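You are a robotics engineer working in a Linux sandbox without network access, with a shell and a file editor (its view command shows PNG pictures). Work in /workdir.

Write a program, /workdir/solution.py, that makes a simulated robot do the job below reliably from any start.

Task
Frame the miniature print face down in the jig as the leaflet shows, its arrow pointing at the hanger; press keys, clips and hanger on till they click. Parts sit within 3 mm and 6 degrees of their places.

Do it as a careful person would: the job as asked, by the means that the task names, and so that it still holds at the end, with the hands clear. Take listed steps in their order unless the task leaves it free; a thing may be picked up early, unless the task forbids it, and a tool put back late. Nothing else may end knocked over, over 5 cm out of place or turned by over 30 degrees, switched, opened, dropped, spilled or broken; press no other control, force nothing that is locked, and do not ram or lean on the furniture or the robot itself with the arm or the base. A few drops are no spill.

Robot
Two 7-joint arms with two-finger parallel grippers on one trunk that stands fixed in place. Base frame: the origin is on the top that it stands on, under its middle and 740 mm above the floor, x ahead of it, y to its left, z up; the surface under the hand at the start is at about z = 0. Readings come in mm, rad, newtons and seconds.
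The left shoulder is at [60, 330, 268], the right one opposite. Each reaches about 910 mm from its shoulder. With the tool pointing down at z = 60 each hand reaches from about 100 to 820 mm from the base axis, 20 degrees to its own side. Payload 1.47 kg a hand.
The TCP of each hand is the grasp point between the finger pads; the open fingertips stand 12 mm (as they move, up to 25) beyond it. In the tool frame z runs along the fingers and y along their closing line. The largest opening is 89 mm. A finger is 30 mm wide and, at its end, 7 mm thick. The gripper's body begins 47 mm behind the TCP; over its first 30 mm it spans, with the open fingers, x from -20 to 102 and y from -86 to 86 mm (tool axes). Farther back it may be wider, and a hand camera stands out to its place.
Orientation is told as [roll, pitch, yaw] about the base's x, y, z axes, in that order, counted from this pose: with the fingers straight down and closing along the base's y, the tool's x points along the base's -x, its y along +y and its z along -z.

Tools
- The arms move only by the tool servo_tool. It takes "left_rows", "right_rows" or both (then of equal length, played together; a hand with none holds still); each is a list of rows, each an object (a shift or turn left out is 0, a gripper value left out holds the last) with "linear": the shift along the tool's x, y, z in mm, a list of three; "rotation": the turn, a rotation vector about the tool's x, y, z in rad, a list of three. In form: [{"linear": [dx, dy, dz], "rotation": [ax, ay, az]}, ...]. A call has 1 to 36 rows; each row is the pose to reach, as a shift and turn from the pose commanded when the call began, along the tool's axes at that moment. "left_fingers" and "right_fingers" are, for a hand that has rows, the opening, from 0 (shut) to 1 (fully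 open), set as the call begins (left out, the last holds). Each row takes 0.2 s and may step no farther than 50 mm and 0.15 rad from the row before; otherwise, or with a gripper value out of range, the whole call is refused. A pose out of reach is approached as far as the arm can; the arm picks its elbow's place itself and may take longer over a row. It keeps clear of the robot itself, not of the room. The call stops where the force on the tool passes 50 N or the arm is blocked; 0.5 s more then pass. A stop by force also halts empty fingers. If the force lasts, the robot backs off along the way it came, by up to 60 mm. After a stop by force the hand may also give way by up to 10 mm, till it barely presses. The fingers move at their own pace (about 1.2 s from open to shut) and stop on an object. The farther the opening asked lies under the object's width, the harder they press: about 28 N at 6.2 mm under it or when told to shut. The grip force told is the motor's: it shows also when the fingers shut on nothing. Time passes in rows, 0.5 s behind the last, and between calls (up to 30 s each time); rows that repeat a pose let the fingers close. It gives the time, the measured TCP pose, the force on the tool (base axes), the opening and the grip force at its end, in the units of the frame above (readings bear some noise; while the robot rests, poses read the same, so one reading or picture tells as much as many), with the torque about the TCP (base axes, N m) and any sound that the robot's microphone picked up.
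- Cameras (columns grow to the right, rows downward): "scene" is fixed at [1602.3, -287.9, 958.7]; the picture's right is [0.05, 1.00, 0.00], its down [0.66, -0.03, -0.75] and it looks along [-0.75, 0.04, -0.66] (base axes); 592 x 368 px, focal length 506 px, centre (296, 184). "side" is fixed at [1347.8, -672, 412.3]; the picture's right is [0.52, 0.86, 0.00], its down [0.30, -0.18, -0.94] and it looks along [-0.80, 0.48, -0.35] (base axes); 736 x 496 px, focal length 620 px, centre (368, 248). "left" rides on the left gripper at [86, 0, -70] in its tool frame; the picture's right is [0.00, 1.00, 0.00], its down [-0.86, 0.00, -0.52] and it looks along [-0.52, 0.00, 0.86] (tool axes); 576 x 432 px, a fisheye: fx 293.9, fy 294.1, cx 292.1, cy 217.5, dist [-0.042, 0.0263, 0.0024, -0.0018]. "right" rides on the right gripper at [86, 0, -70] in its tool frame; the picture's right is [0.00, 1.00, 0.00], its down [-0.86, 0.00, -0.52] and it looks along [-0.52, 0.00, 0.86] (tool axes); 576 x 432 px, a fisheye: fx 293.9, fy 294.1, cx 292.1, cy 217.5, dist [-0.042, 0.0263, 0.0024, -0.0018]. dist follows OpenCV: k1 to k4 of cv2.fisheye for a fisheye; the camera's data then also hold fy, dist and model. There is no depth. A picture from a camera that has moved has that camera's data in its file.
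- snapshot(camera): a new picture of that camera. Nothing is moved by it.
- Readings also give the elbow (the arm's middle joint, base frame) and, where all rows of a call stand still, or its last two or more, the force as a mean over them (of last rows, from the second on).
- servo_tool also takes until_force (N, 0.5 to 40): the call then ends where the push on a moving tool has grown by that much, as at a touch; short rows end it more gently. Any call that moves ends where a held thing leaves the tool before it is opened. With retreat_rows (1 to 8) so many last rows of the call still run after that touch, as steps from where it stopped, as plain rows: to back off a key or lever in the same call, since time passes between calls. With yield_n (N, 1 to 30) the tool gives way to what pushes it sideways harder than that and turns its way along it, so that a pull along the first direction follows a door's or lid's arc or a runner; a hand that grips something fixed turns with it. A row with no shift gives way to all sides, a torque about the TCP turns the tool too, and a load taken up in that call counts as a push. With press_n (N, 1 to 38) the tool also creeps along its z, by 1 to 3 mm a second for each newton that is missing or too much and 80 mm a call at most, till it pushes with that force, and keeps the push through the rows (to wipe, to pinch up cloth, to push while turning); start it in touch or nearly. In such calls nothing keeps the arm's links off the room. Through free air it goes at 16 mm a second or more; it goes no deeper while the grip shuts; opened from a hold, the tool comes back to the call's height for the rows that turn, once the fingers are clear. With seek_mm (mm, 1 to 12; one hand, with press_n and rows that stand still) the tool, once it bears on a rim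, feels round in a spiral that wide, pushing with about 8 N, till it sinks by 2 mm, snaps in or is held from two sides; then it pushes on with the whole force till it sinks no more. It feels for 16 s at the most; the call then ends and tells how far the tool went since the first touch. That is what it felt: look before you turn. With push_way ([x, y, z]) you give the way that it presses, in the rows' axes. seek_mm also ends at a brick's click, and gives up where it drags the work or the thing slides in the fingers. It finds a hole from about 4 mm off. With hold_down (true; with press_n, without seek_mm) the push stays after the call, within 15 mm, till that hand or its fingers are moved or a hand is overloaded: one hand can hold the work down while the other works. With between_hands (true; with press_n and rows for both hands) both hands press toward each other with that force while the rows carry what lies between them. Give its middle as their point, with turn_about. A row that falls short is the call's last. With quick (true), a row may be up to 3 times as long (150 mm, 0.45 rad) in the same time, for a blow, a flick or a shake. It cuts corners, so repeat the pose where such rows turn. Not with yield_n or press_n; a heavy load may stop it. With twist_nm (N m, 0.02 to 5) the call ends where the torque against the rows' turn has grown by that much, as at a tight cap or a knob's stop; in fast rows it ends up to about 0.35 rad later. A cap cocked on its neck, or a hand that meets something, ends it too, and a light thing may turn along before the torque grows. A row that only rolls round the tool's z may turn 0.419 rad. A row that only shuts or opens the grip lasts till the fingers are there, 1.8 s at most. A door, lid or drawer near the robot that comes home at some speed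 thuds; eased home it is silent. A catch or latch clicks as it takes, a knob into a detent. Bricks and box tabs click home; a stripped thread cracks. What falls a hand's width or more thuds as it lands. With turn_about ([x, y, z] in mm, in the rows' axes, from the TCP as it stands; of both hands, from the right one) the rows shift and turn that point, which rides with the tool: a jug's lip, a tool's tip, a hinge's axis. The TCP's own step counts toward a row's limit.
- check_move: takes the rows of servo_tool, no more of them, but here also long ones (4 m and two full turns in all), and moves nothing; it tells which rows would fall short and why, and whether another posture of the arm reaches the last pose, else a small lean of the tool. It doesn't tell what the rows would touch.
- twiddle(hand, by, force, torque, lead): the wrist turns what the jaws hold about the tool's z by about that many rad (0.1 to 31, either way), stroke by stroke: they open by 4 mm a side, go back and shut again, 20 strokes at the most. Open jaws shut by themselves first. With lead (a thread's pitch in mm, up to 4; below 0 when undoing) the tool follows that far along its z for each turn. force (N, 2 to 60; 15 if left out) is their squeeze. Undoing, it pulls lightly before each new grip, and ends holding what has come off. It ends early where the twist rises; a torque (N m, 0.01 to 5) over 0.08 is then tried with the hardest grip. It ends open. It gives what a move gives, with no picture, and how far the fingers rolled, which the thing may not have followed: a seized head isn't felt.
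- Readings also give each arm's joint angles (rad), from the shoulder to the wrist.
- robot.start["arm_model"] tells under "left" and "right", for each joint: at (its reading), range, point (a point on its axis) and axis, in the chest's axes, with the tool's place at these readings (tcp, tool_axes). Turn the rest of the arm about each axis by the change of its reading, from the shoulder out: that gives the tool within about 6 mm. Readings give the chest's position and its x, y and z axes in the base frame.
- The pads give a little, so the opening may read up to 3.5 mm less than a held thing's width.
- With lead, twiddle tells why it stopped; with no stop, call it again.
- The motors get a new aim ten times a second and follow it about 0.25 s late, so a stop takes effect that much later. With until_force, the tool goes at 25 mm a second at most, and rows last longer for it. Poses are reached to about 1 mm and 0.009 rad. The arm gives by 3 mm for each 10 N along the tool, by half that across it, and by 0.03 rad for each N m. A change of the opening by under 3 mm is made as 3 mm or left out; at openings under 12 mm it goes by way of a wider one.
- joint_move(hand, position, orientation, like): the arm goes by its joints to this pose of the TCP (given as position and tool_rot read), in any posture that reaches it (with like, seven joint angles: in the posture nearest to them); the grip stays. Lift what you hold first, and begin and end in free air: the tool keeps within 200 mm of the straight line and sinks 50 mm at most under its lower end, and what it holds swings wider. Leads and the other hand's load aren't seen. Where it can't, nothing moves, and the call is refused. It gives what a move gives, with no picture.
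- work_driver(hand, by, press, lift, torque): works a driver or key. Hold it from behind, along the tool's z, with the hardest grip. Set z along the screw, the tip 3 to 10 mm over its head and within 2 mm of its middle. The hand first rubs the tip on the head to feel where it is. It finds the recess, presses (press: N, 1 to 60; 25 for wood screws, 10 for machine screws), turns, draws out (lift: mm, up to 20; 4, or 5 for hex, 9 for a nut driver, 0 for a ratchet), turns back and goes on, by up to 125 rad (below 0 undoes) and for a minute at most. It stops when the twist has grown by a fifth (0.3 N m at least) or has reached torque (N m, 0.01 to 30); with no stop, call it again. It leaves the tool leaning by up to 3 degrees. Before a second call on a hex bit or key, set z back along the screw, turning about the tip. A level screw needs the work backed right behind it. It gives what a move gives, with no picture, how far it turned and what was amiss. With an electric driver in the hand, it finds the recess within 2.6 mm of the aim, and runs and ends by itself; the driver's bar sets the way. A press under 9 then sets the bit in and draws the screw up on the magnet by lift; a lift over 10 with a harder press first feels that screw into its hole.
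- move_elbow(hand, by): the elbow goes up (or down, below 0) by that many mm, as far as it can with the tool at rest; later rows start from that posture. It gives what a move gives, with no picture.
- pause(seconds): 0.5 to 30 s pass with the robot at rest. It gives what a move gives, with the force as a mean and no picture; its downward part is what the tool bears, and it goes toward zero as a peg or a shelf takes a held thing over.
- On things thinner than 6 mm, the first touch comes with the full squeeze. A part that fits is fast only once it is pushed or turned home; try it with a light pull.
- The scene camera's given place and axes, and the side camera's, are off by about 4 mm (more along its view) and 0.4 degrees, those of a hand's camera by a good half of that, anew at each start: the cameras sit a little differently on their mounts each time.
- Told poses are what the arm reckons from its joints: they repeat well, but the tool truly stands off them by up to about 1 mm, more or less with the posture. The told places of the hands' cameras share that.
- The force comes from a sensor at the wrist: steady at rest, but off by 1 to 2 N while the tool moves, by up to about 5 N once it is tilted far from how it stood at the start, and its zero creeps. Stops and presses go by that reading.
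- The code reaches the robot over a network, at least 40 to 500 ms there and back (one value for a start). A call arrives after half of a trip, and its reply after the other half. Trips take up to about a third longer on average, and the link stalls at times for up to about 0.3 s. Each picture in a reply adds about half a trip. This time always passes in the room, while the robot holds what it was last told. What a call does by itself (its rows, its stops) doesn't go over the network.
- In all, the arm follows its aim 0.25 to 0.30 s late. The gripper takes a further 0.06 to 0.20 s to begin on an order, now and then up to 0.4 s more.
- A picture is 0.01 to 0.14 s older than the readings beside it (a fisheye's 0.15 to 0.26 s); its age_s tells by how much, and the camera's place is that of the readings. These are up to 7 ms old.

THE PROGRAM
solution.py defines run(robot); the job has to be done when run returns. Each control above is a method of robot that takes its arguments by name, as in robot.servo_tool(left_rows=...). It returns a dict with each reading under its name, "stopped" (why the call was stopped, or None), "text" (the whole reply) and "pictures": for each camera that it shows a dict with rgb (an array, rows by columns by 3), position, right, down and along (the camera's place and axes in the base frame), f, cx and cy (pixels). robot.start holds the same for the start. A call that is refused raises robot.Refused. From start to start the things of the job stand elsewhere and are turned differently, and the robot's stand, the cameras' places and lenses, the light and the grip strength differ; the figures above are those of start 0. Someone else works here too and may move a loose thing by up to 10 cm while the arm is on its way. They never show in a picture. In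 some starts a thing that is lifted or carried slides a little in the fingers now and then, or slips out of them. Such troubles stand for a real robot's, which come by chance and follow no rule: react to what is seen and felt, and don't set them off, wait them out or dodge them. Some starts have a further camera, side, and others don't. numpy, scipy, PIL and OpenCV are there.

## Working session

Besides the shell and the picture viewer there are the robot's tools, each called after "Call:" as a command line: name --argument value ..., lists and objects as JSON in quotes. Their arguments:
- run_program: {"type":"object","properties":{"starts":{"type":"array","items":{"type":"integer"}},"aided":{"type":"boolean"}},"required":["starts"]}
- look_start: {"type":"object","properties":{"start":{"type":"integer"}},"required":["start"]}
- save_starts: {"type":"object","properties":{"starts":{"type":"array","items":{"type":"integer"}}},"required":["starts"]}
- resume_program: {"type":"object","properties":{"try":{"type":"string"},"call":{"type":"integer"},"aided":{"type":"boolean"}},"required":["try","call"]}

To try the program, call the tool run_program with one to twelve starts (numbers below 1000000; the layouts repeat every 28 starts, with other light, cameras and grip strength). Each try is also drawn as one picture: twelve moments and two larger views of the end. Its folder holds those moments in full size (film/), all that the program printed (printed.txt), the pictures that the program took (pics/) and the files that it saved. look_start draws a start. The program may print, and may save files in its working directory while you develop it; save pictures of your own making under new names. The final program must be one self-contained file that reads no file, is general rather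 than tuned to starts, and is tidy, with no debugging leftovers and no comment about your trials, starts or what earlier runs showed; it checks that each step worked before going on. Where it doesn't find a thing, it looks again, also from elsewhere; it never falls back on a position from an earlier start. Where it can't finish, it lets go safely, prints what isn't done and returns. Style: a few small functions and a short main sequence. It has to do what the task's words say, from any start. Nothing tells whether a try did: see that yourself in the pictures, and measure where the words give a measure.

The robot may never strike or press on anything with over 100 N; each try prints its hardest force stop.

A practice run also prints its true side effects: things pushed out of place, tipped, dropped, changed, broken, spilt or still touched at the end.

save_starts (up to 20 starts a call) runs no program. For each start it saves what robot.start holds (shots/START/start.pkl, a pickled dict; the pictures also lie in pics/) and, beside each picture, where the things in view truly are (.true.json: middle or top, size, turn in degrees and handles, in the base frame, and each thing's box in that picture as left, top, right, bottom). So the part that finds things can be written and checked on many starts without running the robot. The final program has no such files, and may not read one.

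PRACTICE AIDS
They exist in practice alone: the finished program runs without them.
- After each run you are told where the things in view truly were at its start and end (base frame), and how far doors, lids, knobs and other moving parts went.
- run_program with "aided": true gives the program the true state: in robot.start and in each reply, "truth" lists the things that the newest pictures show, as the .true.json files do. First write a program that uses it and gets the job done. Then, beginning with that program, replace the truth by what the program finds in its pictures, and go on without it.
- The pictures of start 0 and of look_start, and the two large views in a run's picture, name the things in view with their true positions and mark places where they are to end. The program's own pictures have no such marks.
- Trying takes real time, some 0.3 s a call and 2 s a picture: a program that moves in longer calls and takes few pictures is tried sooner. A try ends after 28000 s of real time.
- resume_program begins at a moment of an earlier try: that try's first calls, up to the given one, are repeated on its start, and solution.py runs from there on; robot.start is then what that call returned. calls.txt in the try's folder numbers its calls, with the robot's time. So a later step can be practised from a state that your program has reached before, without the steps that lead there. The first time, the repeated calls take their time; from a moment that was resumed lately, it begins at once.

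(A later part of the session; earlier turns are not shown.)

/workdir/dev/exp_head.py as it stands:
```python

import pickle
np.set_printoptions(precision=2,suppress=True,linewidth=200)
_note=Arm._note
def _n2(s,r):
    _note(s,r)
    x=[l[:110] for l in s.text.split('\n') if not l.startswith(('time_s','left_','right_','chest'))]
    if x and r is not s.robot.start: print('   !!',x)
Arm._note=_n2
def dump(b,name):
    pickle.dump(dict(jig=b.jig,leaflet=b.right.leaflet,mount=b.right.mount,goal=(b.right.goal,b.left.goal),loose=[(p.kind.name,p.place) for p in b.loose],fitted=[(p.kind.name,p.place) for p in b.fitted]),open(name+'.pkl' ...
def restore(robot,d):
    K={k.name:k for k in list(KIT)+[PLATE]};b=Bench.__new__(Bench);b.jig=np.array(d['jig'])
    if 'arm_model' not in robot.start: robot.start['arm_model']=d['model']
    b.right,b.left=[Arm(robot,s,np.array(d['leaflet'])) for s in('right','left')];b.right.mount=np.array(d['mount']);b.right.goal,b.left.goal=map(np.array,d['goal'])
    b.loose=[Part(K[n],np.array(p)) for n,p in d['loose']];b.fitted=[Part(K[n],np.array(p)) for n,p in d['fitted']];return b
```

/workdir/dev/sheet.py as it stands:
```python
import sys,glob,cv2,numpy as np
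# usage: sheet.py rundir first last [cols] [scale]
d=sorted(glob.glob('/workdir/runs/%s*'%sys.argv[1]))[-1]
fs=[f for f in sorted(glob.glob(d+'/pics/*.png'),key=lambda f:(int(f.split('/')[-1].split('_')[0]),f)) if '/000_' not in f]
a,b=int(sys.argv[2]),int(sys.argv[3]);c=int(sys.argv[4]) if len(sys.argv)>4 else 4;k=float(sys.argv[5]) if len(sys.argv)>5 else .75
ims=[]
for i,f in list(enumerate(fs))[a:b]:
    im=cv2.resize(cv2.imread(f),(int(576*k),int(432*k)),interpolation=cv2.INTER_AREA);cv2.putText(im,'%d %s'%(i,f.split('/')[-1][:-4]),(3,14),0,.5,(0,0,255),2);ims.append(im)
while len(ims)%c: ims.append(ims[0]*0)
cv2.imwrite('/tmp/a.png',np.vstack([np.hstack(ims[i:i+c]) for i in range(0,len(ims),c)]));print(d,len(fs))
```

Call:
run_program --starts '[24,19,13]'

```text
start 24: the program ran to its end; ended at 202 s after 141 calls; force stops 0; side effects: none; picture: runs/009_start24/film.png
truly, at the start (base frame, mm): short frame rail middle [698.0, -557.0, 21.0], turned -135.0 degrees; long frame rail middle [737.0, -387.0, 21.0], turned 135.0 degrees; short frame rail middle [208.0, -70.0, 21.0], turned -124.0 degrees; long frame rail middle [405.0, -55.0, 21.0], turned 135.0 degrees; clear pane middle [580.0, -424.0, 18.0], turned 135.0 degrees; window mat middle [647.0, -491.0, 18.0], turned 135.0 degrees; miniature print middle [368.0, -212.0, 18.0], turned 135.0 degrees; backing board middle [301.0, -145.0, 23.0], turned 135.0 degrees; butterfly key middle [836.0, -383.0, 16.0], turned -41.0 degrees; butterfly key middle [844.0, -325.0, 16.0], turned -21.0 degrees; butterfly key middle [690.0, -201.0, 16.0], turned 58.0 degrees; butterfly key middle [629.0, -150.0, 16.0], turned 121.0 degrees; brass clip middle [535.0, -101.0, 15.0], turned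 70.0 degrees; brass clip middle [878.0, -396.0, 15.0], turned -88.0 degrees; brass clip middle [583.0, -116.0, 15.0], turned -94.0 degrees; brass clip middle [304.0, -32.0, 15.0], turned 12.0 degrees
truly, at the end (base frame, mm): short frame rail middle [582.0, -210.0, 35.0], turned 135.0 degrees; long frame rail middle [502.0, -233.0, 35.0], turned -135.0 degrees; short frame rail middle [479.0, -313.0, 35.0], turned -45.0 degrees; long frame rail middle [560.0, -290.0, 35.0], turned 45.0 degrees; clear pane middle [580.0, -424.0, 18.0], turned 135.0 degrees; window mat middle [647.0, -491.0, 18.0], turned 135.0 degrees; miniature print middle [368.0, -212.0, 18.0], turned 135.0 degrees; backing board middle [301.0, -145.0, 23.0], turned 135.0 degrees; butterfly key middle [836.0, -383.0, 16.0], turned -41.0 degrees; butterfly key middle [844.0, -325.0, 16.0], turned -21.0 degrees; butterfly key middle [690.0, -201.0, 16.0], turned 58.0 degrees; butterfly key middle [629.0, -150.0, 16.0], turned 121.0 degrees; brass clip middle [535.0, -101.0, 15.0], turned 70.0 degrees; brass clip middle [878.0, -396.0, 15.0], turned -88.0 degrees; brass clip middle [583.0, -116.0, 15.0], turned -94.0 degrees; brass clip middle [304.0, -32.0, 15.0], turned 12.0 degrees
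ow l']
  down [-0.72  0.95  6.23] [-0.7  0.   0. ]
   !! ["right joints allow a turn about the tool's z of: [5.76, -1.571]"]
   !! ["right joints allow a turn about the tool's z of: [5.76, -1.047]"]
   !! ["right joints allow a turn about the tool's z of: [5.76, -1.047]"]
  result 0.6618759 [-1.41  0.26  0.01 -0.    0.   -0.38]
short rail 0.0
   !! ["right joints allow a turn about the tool's z of: [6.283, -0.698]"]
  pick short rail support 0.83 [ 0.38 -0.03  0.01 -0.    0.   -0.  ]
   !! ["right joints allow a turn about the tool's z of: [6.283, -0.698]"]
   !! ["right joints allow a turn about the tool's z of: [6.283, -0.175]"]
   !! ["right joints allow a turn about the tool's z of: [6.283, -0.175]"]
  grip 29.9 16.7 [-0.25  0.14 -0.16]
   !! ["right joints allow a turn about the tool's z of: [6.283, -0.698]"]
   !! ["right joints allow a turn about the tool's z of: [2.269, -3.84]"]
  line 0.83/166 0.81/887 inhand [ 0.21  0.68  0.4  -0.   -0.09 -0.08] base [0.11 0.08 0.32 0.04] miss [ 1.68  0.44  0.33  0.05 -0.23  0.07]
   !! ["right joints allow a turn about the tool's z of: [2.269, -3.84]"]
  line 0.85/166 0.78/897 inhand [ 0.24  0.69  0.4  -0.   -0.09 -0.08] base [-0.1  -0.1   0.3   0.04] miss [-0.79 -0.16  0.23  0.03 -0.24  0.07]
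   !! ["right joints allow a turn about the tool's z of: [2.269, -3.84]"]
  line 0.85/166 0.82/895 inhand [ 0.24  0.69  0.4  -0.   -0.09 -0.09] base [-0.03  0.09  0.3   0.05] miss [-0.07  0.51 -0.03  0.05 -0.23  0.06]
   !! ["right joints allow a turn about the tool's z of: [2.269, -3.84]"]
  line 0.85/166 0.80/891 inhand [ 0.24  0.68  0.43 -0.   -0.09 -0.07] base [ 0.3  -0.16  0.35  0.03] miss [ 0.69 -0.23 -0.07  0.03 -0.22 -0.43]
   !! ["right joints allow a turn about the tool's z of: [2.269, -3.84]"]
  line 0.85/166 0.83/895 inhand [ 0.24  0.69  0.41 -0.   -0.1  -0.09] base [-0.73  0.62  0.22  0.01] miss [-0.    0.6   0.76  0.04 -0.22  0.06]
   !! ["right joints allow a turn about the tool's z of: [2.269, -3.84]"]
   !! ["right joints allow a turn about the tool's z of: [2.269, -4.014]", 'stopped in row 9 (right hand): the force on the tool changed by as much as was asked; the commanded pose now l']
  down [ 0.19  0.65 -0.11] [-0.4  0.3  0.3]
   !! ["right joints allow a turn about the tool's z of: [2.269, -4.014]"]
   !! ["right joints allow a turn about the tool's z of: [2.094, -3.84]"]
   !! ["right joints allow a turn about the tool's z of: [2.094, -3.84]"]
  result 0.68788654 [-0.08 -0.33  0.   -0.    0.    0.14]

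start 19: the program ran to its end; ended at 269 s after 148 calls; force stops 0; side effects: none; picture: runs/009_start19/film.png
truly, at the start (base frame, mm): short frame rail middle [719.0, -556.0, 21.0], turned 20.0 degrees; long frame rail middle [750.0, -393.0, 21.0], turned 126.0 degrees; short frame rail middle [255.0, -48.0, 21.0], turned -16.0 degrees; long frame rail middle [405.0, -55.0, 21.0], turned 135.0 degrees; clear pane middle [580.0, -424.0, 18.0], turned 135.0 degrees; window mat middle [647.0, -491.0, 18.0], turned 135.0 degrees; miniature print middle [368.0, -212.0, 18.0], turned 135.0 degrees; backing board middle [301.0, -145.0, 23.0], turned 135.0 degrees; butterfly key middle [767.0, -283.0, 16.0], turned 89.0 degrees; butterfly key middle [699.0, -194.0, 16.0], turned 99.0 degrees; butterfly key middle [475.0, -165.0, 16.0], turned 139.0 degrees; butterfly key middle [519.0, 2.0, 16.0], turned 103.0 degrees; brass clip middle [884.0, -431.0, 15.0], turned -49.0 degrees; brass clip middle [666.0, -260.0, 15.0], turned 135.0 degrees; brass clip middle [438.0, 73.0, 15.0], turned -53.0 degrees; brass clip middle [520.0, -90.0, 15.0], turned -129.0 degrees
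truly, at the end (base frame, mm): short frame rail middle [478.0, -312.0, 51.0], turned -43.0 degrees; long frame rail middle [496.0, -227.0, 45.0], turned -134.0 degrees; short frame rail middle [587.0, -204.0, 46.0], turned 132.0 degrees; long frame rail middle [519.0, -275.0, 35.0], turned 72.0 degrees; clear pane middle [580.0, -424.0, 18.0], turned 135.0 degrees; window mat middle [647.0, -491.0, 18.0], turned 135.0 degrees; miniature print middle [368.0, -212.0, 18.0], turned 135.0 degrees; backing board middle [301.0, -145.0, 23.0], turned 135.0 degrees; butterfly key middle [767.0, -283.0, 16.0], turned 89.0 degrees; butterfly key middle [699.0, -194.0, 16.0], turned 99.0 degrees; butterfly key middle [475.0, -165.0, 16.0], turned 139.0 degrees; butterfly key middle [519.0, 2.0, 16.0], turned 103.0 degrees; brass clip middle [884.0, -431.0, 15.0], turned -49.0 degrees; brass clip middle [666.0, -260.0, 15.0], turned 135.0 degrees; brass clip middle [438.0, 73.0, 15.0], turned -53.0 degrees; brass clip middle [520.0, -90.0, 15.0], turned -129.0 degrees
5 18.43] [-0.1 -0.2  0.2]
   !! ["right joints allow a turn about the tool's z of: [5.76, -1.571]"]
   !! ["right joints allow a turn about the tool's z of: [5.76, -1.047]"]
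   !! ["right joints allow a turn about the tool's z of: [5.76, -1.047]"]
  result 0.24547224 [-2.65  0.07  0.   -0.   -0.   -1.23]
short rail 11.23103370878554
   !! ["right joints allow a turn about the tool's z of: [4.189, -2.793]"]
  pick short rail support 0.90 [ 0.73 -0.25  0.23 -0.    0.   -0.  ]
   !! ["right joints allow a turn about the tool's z of: [4.189, -2.793]"]
   !! ["right joints allow a turn about the tool's z of: [4.189, -2.793]"]
   !! ["right joints allow a turn about the tool's z of: [4.189, -2.793]"]
  grip 30.0 21.7 [-0.36 -0.19 -0.13]
   !! ["right joints allow a turn about the tool's z of: [4.189, -2.793]"]
   !! ["right joints allow a turn about the tool's z of: [1.745, -4.189]"]
  line 0.83/172 0.31/840 inhand [ 0.29  1.34  1.29  0.02 -0.39 -0.06] base [ 0.28 -0.29  0.23  0.09] miss [-2.11  1.37  1.36 -0.02 -0.21 -0.19]
   !! ["right joints allow a turn about the tool's z of: [1.745, -4.189]"]
  line 0.85/172 0.32/827 inhand [ 0.23  1.37  1.26  0.04 -0.32 -0.07] base [-0.14 -0.53  0.37  0.08] miss [ 0.55  0.16  1.11  0.02 -0.14 -0.2 ]
   !! ["right joints allow a turn about the tool's z of: [1.745, -4.189]"]
  line 0.83/172 0.32/836 inhand [ 0.25  1.36  1.26  0.03 -0.34 -0.08] base [ 0.08 -0.34  0.47  0.08] miss [-0.38 -0.28  0.95  0.02 -0.12  0.28]
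   !! ["right joints allow a turn about the tool's z of: [1.745, -4.189]"]
  line 0.83/172 0.35/862 inhand [ 0.24  1.36  1.27  0.04 -0.32 -0.07] base [-0.1  -0.37  0.44  0.07] miss [ 0.59  0.27  0.65  0.01 -0.13 -0.2 ]
   !! ["right joints allow a turn about the tool's z of: [1.745, -4.189]"]
  line 0.83/172 0.31/832 inhand [ 0.21  1.36  1.2   0.04 -0.3  -0.08] base [-0.15 -0.29  0.44  0.14] miss [-0.41 -0.17  0.51  0.02 -0.1  -0.28]
   !! ["right joints allow a turn about the tool's z of: [1.745, -4.189]"]
   !! ["right joints allow a turn about the tool's z of: [1.745, -4.189]", 'stopped in row 4 (right hand): the force on the tool changed by as much as was asked; the commanded pose now l']
  down [ 1.43 -0.9  18.16] [-0.1 -0.2  0.6]
   !! ["right joints allow a turn about the tool's z of: [1.745, -4.189]"]
   !! ["right joints allow a turn about the tool's z of: [1.92, -4.189]"]
   !! ["right joints allow a turn about the tool's z of: [1.92, -4.189]"]
  result 0.42034322 [ 0.58 -2.12  0.    0.    0.    0.79]

start 13: the program crashed; ended at 125 s after 77 calls; force stops 0; side effects: framing leaflet is still touched; picture: runs/009_start13/film.png
truly, at the start (base frame, mm): short frame rail middle [728.0, -562.0, 21.0], turned -15.0 degrees; long frame rail middle [846.0, -448.0, 21.0], turned -140.0 degrees; short frame rail middle [252.0, -49.0, 21.0], turned 85.0 degrees; long frame rail middle [405.0, -55.0, 21.0], turned 135.0 degrees; clear pane middle [580.0, -424.0, 18.0], turned 135.0 degrees; window mat middle [647.0, -491.0, 18.0], turned 135.0 degrees; miniature print middle [368.0, -213.0, 22.0], turned 135.0 degrees; backing board middle [392.0, -224.0, 23.0], turned 130.0 degrees; butterfly key middle [818.0, -324.0, 16.0],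 turned 97.0 degrees; butterfly key middle [752.0, -326.0, 16.0], turned 74.0 degrees; butterfly key middle [389.0, 120.0, 16.0], turned 80.0 degrees; butterfly key middle [577.0, -109.0, 16.0], turned 88.0 degrees; brass clip middle [634.0, -312.0, 15.0], turned 41.0 degrees; brass clip middle [808.0, -371.0, 15.0], turned 29.0 degrees; brass clip middle [313.0, -133.0, 15.0], turned -134.0 degrees; brass clip middle [523.0, -1.0, 15.0], turned -77.0 degrees
truly, at the end (base frame, mm): short frame rail middle [728.0, -562.0, 21.0], turned -15.0 degrees; long frame rail middle [846.0, -448.0, 21.0], turned -140.0 degrees; short frame rail middle [252.0, -49.0, 21.0], turned 85.0 degrees; long frame rail middle [559.0, -290.0, 35.0], turned 45.0 degrees; clear pane middle [580.0, -424.0, 18.0], turned 135.0 degrees; window mat middle [647.0, -491.0, 18.0], turned 135.0 degrees; miniature print middle [368.0, -213.0, 22.0], turned 135.0 degrees; backing board middle [392.0, -224.0, 23.0], turned 130.0 degrees; butterfly key middle [818.0, -324.0, 16.0], turned 97.0 degrees; butterfly key middle [752.0, -326.0, 16.0], turned 74.0 degrees; butterfly key middle [389.0, 120.0, 16.0], turned 80.0 degrees; butterfly key middle [577.0, -109.0, 16.0], turned 88.0 degrees; brass clip middle [634.0, -312.0, 15.0], turned 41.0 degrees; brass clip middle [808.0, -371.0, 15.0], turned 29.0 degrees; brass clip middle [313.0, -133.0, 15.0], turned -134.0 degrees; brass clip middle [523.0, -1.0, 15.0], turned -77.0 degrees
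3  1.17  0.43 -0.   -0.05 -0.  ] base [-0.28 -0.42  0.12  0.1 ] miss [-0.66 -0.84 -0.03 -0.03  0.1   0.33]
   !! ["right joints allow a turn about the tool's z of: [4.363, -2.967]"]
   !! ["right joints allow a turn about the tool's z of: [4.363, -2.967]", 'stopped in row 6 (right hand): the force on the tool changed by as much as was asked; the commanded pose now l']
  down [ 1.07  1.78 -0.02] [-0.4 -0.1  1. ]
   !! ["right joints allow a turn about the tool's z of: [4.363, -2.967]"]
   !! ["right joints allow a turn about the tool's z of: [4.363, -2.443]"]
   !! ["right joints allow a turn about the tool's z of: [4.363, -2.443]"]
  result 0.9409406 [ 0.19 -0.04  0.01 -0.    0.   -0.03]
long rail 21.460193575538383
   !! ['the right upper arm leant on something, up to 38 N', 'hardest press of base, trunk or arm so far: 38 N']
   !! ["right joints allow a turn about the tool's z of: [4.538, -1.396]", 'the right upper arm leant on something, up to 36 N', 'hardest press of base, trunk or arm so far: 38 N']
  pick long rail support 0.95 [-0.09 -0.12  0.04 -0.    0.    0.  ]
   !! ["right joints allow a turn about the tool's z of: [4.538, -1.396]", 'the right upper arm leant on something, up to 48 N', 'hardest press of base, trunk or arm so far: 48 N']
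   !! ["right joints allow a turn about the tool's z of: [4.538, -1.396]", 'the right upper arm leant on something, up to 55 N', 'hardest press of base, trunk or arm so far: 55 N', 'stops so far: 1', 'stopped in row 3 (right hand): the arm was blocked (upper arm on something outside); the commanded pose is now']
   !! ["right joints allow a turn about the tool's z of: [4.538, -1.396]", 'the right upper arm leant on something, up to 50 N', 'hardest press of base, trunk or arm so far: 55 N', 'stops so far: 1']
  grip 22.8 0.2 [ 2.23  0.51 26.98]
   !! ["right joints allow a turn about the tool's z of: [4.538, -1.571]", 'the right upper arm leant on something, up to 47 N', 'hardest press of base, trunk or arm so far: 55 N', 'stops so far: 1']
Traceback (most recent call last):
  File "solution.py", line 903, in run
    ih=pick(b,arm,p,hold,width)
  File "solution.py", line 841, in pick
    raise Trouble("the %s is not in the fingers" % kind.name)
<run_path>.Trouble: the long rail is not in the fingers
```

```bash
cd /workdir; sed -i "s/'right_','chest'/'right_','chest','right joints','left joints','stopped in row','hardest','stops so'/" dev/exp_head.py; for s in 24 19; do grep -v 'joints allow' runs/009_start$s/printed.txt | head -42| cut -c1-200; echo; done; grep 'joints allow' runs/009_start19/printed.txt | grep -v "\]\"\]$" | cut -c60-300
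```

```text
[('long rail', np.float32(0.64)), ('long rail', np.float32(0.61)), ('short rail', np.float32(0.54)), ('short rail', np.float32(0.41)), ('backing', np.float32(0.56)), ('mat', np.float32(0.52)), ('print
long rail 0.0
  pick long rail support 0.91 [ 0.04  0.5   0.12 -0.    0.   -0.  ]
  grip 29.9 19.4 [-0.27 -0.14  0.15]
  line 0.81/255 0.88/200 inhand [-0.12  0.17  0.17 -0.    0.   -0.06] base [-0.22 -0.36  0.09  0.11] miss [-0.1  -1.01  0.28  0.05 -0.03  0.14]
  line 0.80/255 0.90/198 inhand [-0.13  0.17  0.19 -0.    0.01 -0.06] base [-0.39 -0.26 -0.02  0.12] miss [ 0.01  0.4   0.29  0.05 -0.03 -0.37]
  line 0.80/255 0.85/201 inhand [-0.12  0.17  0.18 -0.    0.02 -0.07] base [-0.33 -0.44  0.1   0.11] miss [-0.06  0.42 -0.02  0.06 -0.01  0.13]
  line 0.81/255 0.86/206 inhand [-0.13  0.18  0.18 -0.   -0.01 -0.06] base [-0.47 -0.47  0.05  0.11] miss [ 0.63 -0.26  0.75  0.06 -0.04  0.15]
  line 0.82/255 0.90/195 inhand [-0.15  0.17  0.16 -0.   -0.   -0.06] base [-0.22 -0.42  0.01  0.12] miss [-0.74 -0.3   0.63  0.06 -0.05 -0.36]
  down [-0.52  1.1   0.21] [-2.4 -0.4  4.1]
  result 0.9262829 [ 0.31 -0.08  0.01 -0.    0.    0.02]
long rail 0.0
  pick long rail support 0.94 [-0.15  0.19  0.09 -0.    0.   -0.  ]
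  grip 29.9 18.8 [-0.07  0.27  0.32]
  line 0.85/255 0.68/200 inhand [ 0.03 -0.04  0.2  -0.    0.05  0.01] base [0.06 0.29 0.14 0.11] miss [-0.13  0.84  0.73 -0.12  0.18  0.09]
  line 0.85/255 0.68/200 inhand [ 0.01 -0.04  0.2  -0.    0.04  0.01] base [0.13 0.24 0.15 0.11] miss [-0.14  0.87  0.73 -0.12  0.17  0.09]
  line 0.85/255 0.69/197 inhand [ 0.03 -0.03  0.21 -0.    0.04  0.  ] base [0.16 0.26 0.19 0.1 ] miss [-0.03 -0.73  0.51 -0.13  0.18 -0.39]
  line 0.85/255 0.70/211 inhand [ 0.02 -0.04  0.2  -0.    0.05 -0.01] base [0.04 0.3  0.21 0.  ] miss [ 0.9  -0.15  0.17 -0.13  0.19  0.19]
  line 0.85/255 0.68/197 inhand [ 0.05 -0.03  0.22 -0.    0.03 -0.  ] base [0.05 0.39 0.28 0.07] miss [-0.96  0.1   0.04 -0.12  0.17  0.13]
  down [-0.38  0.34 -0.17] [-0.9  0.2  3.3]
  result 0.9150435 [-0.08  0.56  0.   -0.    0.   -0.18]
short rail 0.0
  pick short rail support 0.91 [ 0.   -0.    0.14 -0.    0.    0.  ]
  grip 29.9 16.6 [-0.08 -0.09  0.14]
  line 0.86/166 0.80/746 inhand [ 0.02  0.97  0.35 -0.   -0.07 -0.34] base [-0.16 -0.43  0.07  0.01] miss [-0.37  0.56  0.58 -0.11 -0.18 -0.59]
  line 0.84/166 0.78/748 inhand [ 0.02  0.97  0.34 -0.   -0.07 -0.35] base [-0.01 -0.3  -0.02 -0.  ] miss [-0.46  0.54  0.4  -0.11 -0.15  0.13]
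  line 0.84/166 0.77/746 inhand [ 0.04  0.97  0.36 -0.   -0.08 -0.34] base [-0.06 -0.65  0.    0.02] miss [ 0.21 -0.18  0.26 -0.09 -0.18  0.12]
  line 0.85/166 0.77/746 inhand [ 0.02  0.97  0.34 -0.   -0.07 -0.34] base [-0.02 -0.62  0.    0.03] miss [ 0.15 -0.14  0.25 -0.09 -0.17  0.11]
  down [-0.72  0.95  6.23] [-0.7  0.   0. ]
  result 0.6618759 [-1.41  0.26  0.01 -0.    0.   -0.38]
short rail 0.0
  pick short rail support 0.83 [ 0.38 -0.03  0.01 -0.    0.   -0.  ]
  grip 29.9 16.7 [-0.25  0.14 -0.16]
  line 0.83/166 0.81/887 inhand [ 0.21  0.68  0.4  -0.   -0.09 -0.08] base [0.11 0.08 0.32 0.04] miss [ 1.68  0.44  0.33  0.05 -0.23  0.07]
  line 0.85/166 0.78/897 inhand [ 0.24  0.69  0.4  -0.   -0.09 -0.08] base [-0.1  -0.1   0.3   0.04] miss [-0.79 -0.16  0.23  0.03 -0.24  0.07]
  line 0.85/166 0.82/895 inhand [ 0.24  0.69  0.4  -0.   -0.09 -0.09] base [-0.03  0.09  0.3   0.05] miss [-0.07  0.51 -0.03  0.05 -0.23  0.06]
  line 0.85/166 0.80/891 inhand [ 0.24  0.68  0.43 -0.   -0.09 -0.07] base [ 0.3  -0.16  0.35  0.03] miss [ 0.69 -0.23 -0.07  0.03 -0.22 -0.43]
  line 0.85/166 0.83/895 inhand [ 0.24  0.69  0.41 -0.   -0.1  -0.09] base [-0.73  0.62  0.22  0.01] miss [-0.    0.6   0.76  0.04 -0.22  0.06]
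  down [ 0.19  0.65 -0.11] [-0.4  0.3  0.3]
  result 0.68788654 [-0.08 -0.33  0.   -0.    0.    0.14]

[('long rail', np.float32(0.6)), ('long rail', np.float32(0.53)), ('short rail', np.float32(0.55)), ('short rail', np.float32(0.54)), ('backing', np.float32(0.53)), ('mat', np.float32(0.43)), ('print'
long rail 0.0
  pick long rail support 0.88 [-0.09  0.1  -0.09 -0.   -0.   -0.  ]
  grip 30.0 24.0 [-0.17 -0.02 -0.05]
  line 0.78/254 0.88/213 inhand [-0.01  0.21  0.5  -0.   -0.09 -0.05] base [ 0.12 -0.48  0.19  0.04] miss [-0.26  2.16  0.32  0.14 -0.18 -0.35]
  line 0.77/254 0.87/214 inhand [-0.02  0.21  0.51 -0.   -0.07 -0.06] base [ 0.06 -0.17  0.11  0.08] miss [ 0.31  0.23  0.24  0.13 -0.15  0.11]
  line 0.77/254 0.88/211 inhand [-0.01  0.21  0.51 -0.   -0.08 -0.06] base [-0.03 -0.35  0.21  0.06] miss [-0.69 -0.01  0.93  0.13 -0.16  0.11]
  line 0.78/254 0.87/212 inhand [-0.02  0.19  0.52 -0.   -0.09 -0.06] base [ 0.13 -0.55  0.17  0.07] miss [ 0.5  -0.73  0.77  0.13 -0.17  0.1 ]
  line 0.77/255 0.90/211 inhand [ 0.01  0.22  0.54 -0.   -0.09 -0.09] base [ 0.1  -0.29  0.14  0.08] miss [ 0.26  0.29  0.52  0.13 -0.17  0.06]
  down [ 1.36 -0.94  0.32] [-0.6  0.4  2.3]
  result 0.89303046 [-0.37 -0.11  0.01 -0.    0.   -0.23]
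long rail 12.613998468600514
  pick long rail support 0.96 [ 0.32  0.24  0.15 -0.   -0.   -0.  ]
  grip 30.0 22.0 [ 0.56 -0.18 -0.  ]
  line 0.93/162 0.90/182 inhand [-0.03  0.39  0.83 -0.12  0.05 -0.25] base [-0.67  0.15  0.15 -0.06] miss [-2.08  0.11  6.23  0.1   0.41 -0.41]
  line 0.93/162 0.92/182 inhand [-0.02  0.39  0.87 -0.1   0.02 -0.26] base [-0.83  0.27  0.29 -0.08] miss [-1.76  0.5   6.24  0.16  0.84  0.26]
  line 0.92/162 0.91/185 inhand [-0.02  0.39  0.92 -0.1  -0.01 -0.26] base [-0.84  0.32  0.29 -0.09] miss [0.48 0.39 5.98 0.53 0.67 0.05]
  line 0.91/162 0.89/185 inhand [-0.04  0.39  0.92 -0.12  0.02 -0.24] base [-0.8   0.37  0.05 -0.1 ] miss [ 0.55  0.33  6.02  0.5   0.57 -0.06]
  line 0.92/162 0.90/185 inhand [-0.04  0.39  0.86 -0.11  0.04 -0.26] base [-0.84  0.36 -0.05 -0.11] miss [ 0.48  0.34  6.05  0.52  0.6  -0.06]
  down [-0.39 -0.75 17.11] [-0.6 -0.1 -0.2]
  result 0.3186087 [ 0.04 -1.54 -0.   -0.    0.    0.84]
short rail 0.0
  pick short rail support 0.90 [-0.38 -0.88 -0.15 -0.   -0.    0.  ]
  grip 30.0 21.3 [-0.04  0.26  0.3 ]
  line 0.79/168 0.28/762 inhand [ 0.55  0.83  0.11  0.   -0.19 -0.36] base [ 0.09  1.54 -0.11  0.03] miss [ 0.3   1.39  0.76 -0.14 -0.16 -0.66]
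  line 0.78/168 0.28/770 inhand [ 0.55  0.83  0.1  -0.   -0.19 -0.37] base [ 0.13  1.52 -0.18 -0.  ] miss [-0.36  0.11  0.73 -0.15 -0.16  0.14]
  line 0.79/168 0.28/770 inhand [ 0.54  0.83  0.08  0.   -0.18 -0.38] base [ 0.12  1.54 -0.25  0.  ] miss [-0.4   0.1   0.78 -0.15 -0.14  0.13]
  line 0.81/168 0.28/766 inhand [ 0.6   0.83  0.16 -0.   -0.19 -0.38] base [-0.01  1.51 -0.24  0.03] miss [ 0.88 -0.58  0.83 -0.17 -0.17  0.12]
  line 0.80/168 0.27/767 inhand [ 0.56  0.83  0.11  0.   -0.2  -0.37] base [-0.04  1.67 -0.24 -0.05] miss [-0.57  0.2   0.59 -0.15 -0.17 -0.28]
  down [ 0.74 -0.65 18.43] [-0.1 -0.2  0.2]
  result 0.24547224 [-2.65  0.07  0.   -0.   -0.   -1.23]
short rail 11.23103370878554
  pick short rail support 0.90 [ 0.73 -0.25  0.23 -0.    0.   -0.  ]
  grip 30.0 21.7 [-0.36 -0.19 -0.13]
  line 0.83/172 0.31/840 inhand [ 0.29  1.34  1.29  0.02 -0.39 -0.06] base [ 0.28 -0.29  0.23  0.09] miss [-2.11  1.37  1.36 -0.02 -0.21 -0.19]
  line 0.85/172 0.32/827 inhand [ 0.23  1.37  1.26  0.04 -0.32 -0.07] base [-0.14 -0.53  0.37  0.08] miss [ 0.55  0.16  1.11  0.02 -0.14 -0.2 ]
  line 0.83/172 0.32/836 inhand [ 0.25  1.36  1.26  0.03 -0.34 -0.08] base [ 0.08 -0.34  0.47  0.08] miss [-0.38 -0.28  0.95  0.02 -0.12  0.28]
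  line 0.83/172 0.35/862 inhand [ 0.24  1.36  1.27  0.04 -0.32 -0.07] base [-0.1  -0.37  0.44  0.07] miss [ 0.59  0.27  0.65  0.01 -0.13 -0.2 ]
  line 0.83/172 0.31/832 inhand [ 0.21  1.36  1.2   0.04 -0.3  -0.08] base [-0.15 -0.29  0.44  0.14] miss [-0.41 -0.17  0.51  0.02 -0.1  -0.28]
  down [ 1.43 -0.9  18.16] [-0.1 -0.2  0.6]
  result 0.42034322 [ 0.58 -2.12  0.    0.    0.    0.79]

.712, -1.222]", 'stopped in row 3 (right hand): the force on the tool changed by as much as was asked; the commanded pose now l']
.76, -1.571]", 'stopped in row 4 (right hand): the force on the tool changed by as much as was asked; the commanded pose now l']
.745, -4.189]", 'stopped in row 4 (right hand): the force on the tool changed by as much as was asked; the commanded pose now l']
```

```bash
cd /workdir; python3 dev/sheet.py 009_start19 24 44 5 0.62
```

```text
/workdir/runs/009_start19 46
```

View /tmp/a.png

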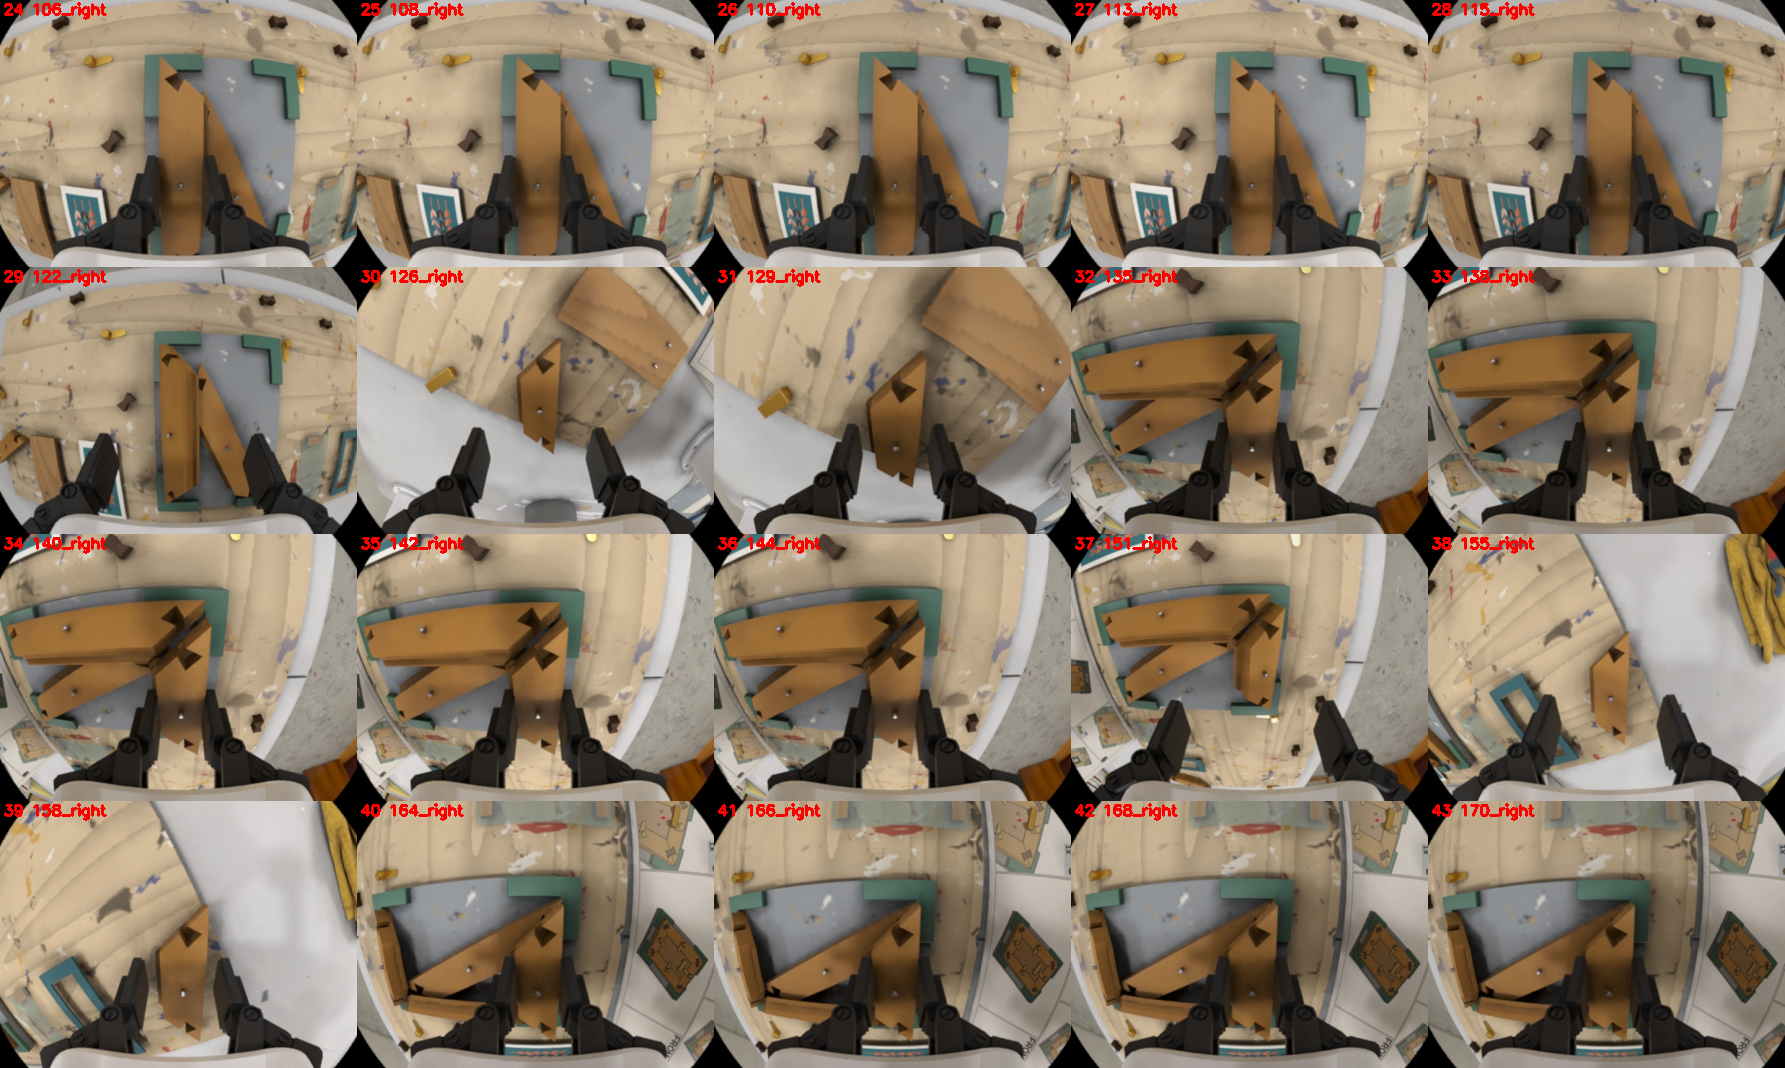

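```bash
cd /workdir; ls runs/009_start19/film runs/009_start13/film; sed -n 55,90p runs/009_start19/calls.txt | tr '\n' ';'; python3 - <<'E'
import cv2,glob,numpy as np
a=sorted(glob.glob('runs/009_start19/film/*.png'));b=sorted(glob.glob('runs/009_start13/film/*.png'))
ims=[cv2.resize(cv2.imread(f),(900,600)) for f in a[5:7]+b[-2:]]
cv2.imwrite('/tmp/a.png',np.vstack([np.hstack(ims[:2]),np.hstack(ims[2:])]))
E
```

```text
runs/009_start13/film:
00_0s.png
01_12s.png
02_18s.png
03_30s.png
04_42s.png
05_55s.png
06_61s.png
07_86s.png
08_97s.png
09_110s.png
10_118s.png
11_125s.png

runs/009_start19/film:
00_0s.png
01_18s.png
02_38s.png
03_55s.png
04_72s.png
05_104s.png
06_117s.png
07_139s.png
08_165s.png
09_196s.png
10_230s.png
11_269s.png
55 110.2 s snapshot;56 112.1 s servo_tool;57 112.6 s snapshot;58 114.5 s servo_tool;59 115.0 s snapshot;60 116.9 s servo_tool;61 117.3 s snapshot;62 119.2 s servo_tool;63 119.7 s snapshot;64 121.6 s servo_tool;65 123.8 s servo_tool;66 125.9 s servo_tool;67 127.6 s servo_tool;68 130.7 s servo_tool;69 131.2 s snapshot;70 134.2 s servo_tool;71 137.2 s joint_move;72 139.0 s servo_tool;73 141.5 s servo_tool;74 142.0 s snapshot;75 144.3 s servo_tool;76 146.7 s servo_tool;77 147.2 s snapshot;78 149.9 s servo_tool;79 151.5 s servo_tool;80 152.7 s servo_tool;81 156.7 s joint_move;82 158.3 s servo_tool;83 159.9 s servo_tool;84 160.3 s snapshot;85 162.3 s servo_tool;86 162.8 s snapshot;87 164.7 s servo_tool;88 165.1 s snapshot;89 167.0 s servo_tool;90 167.5 s snapshot;
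```

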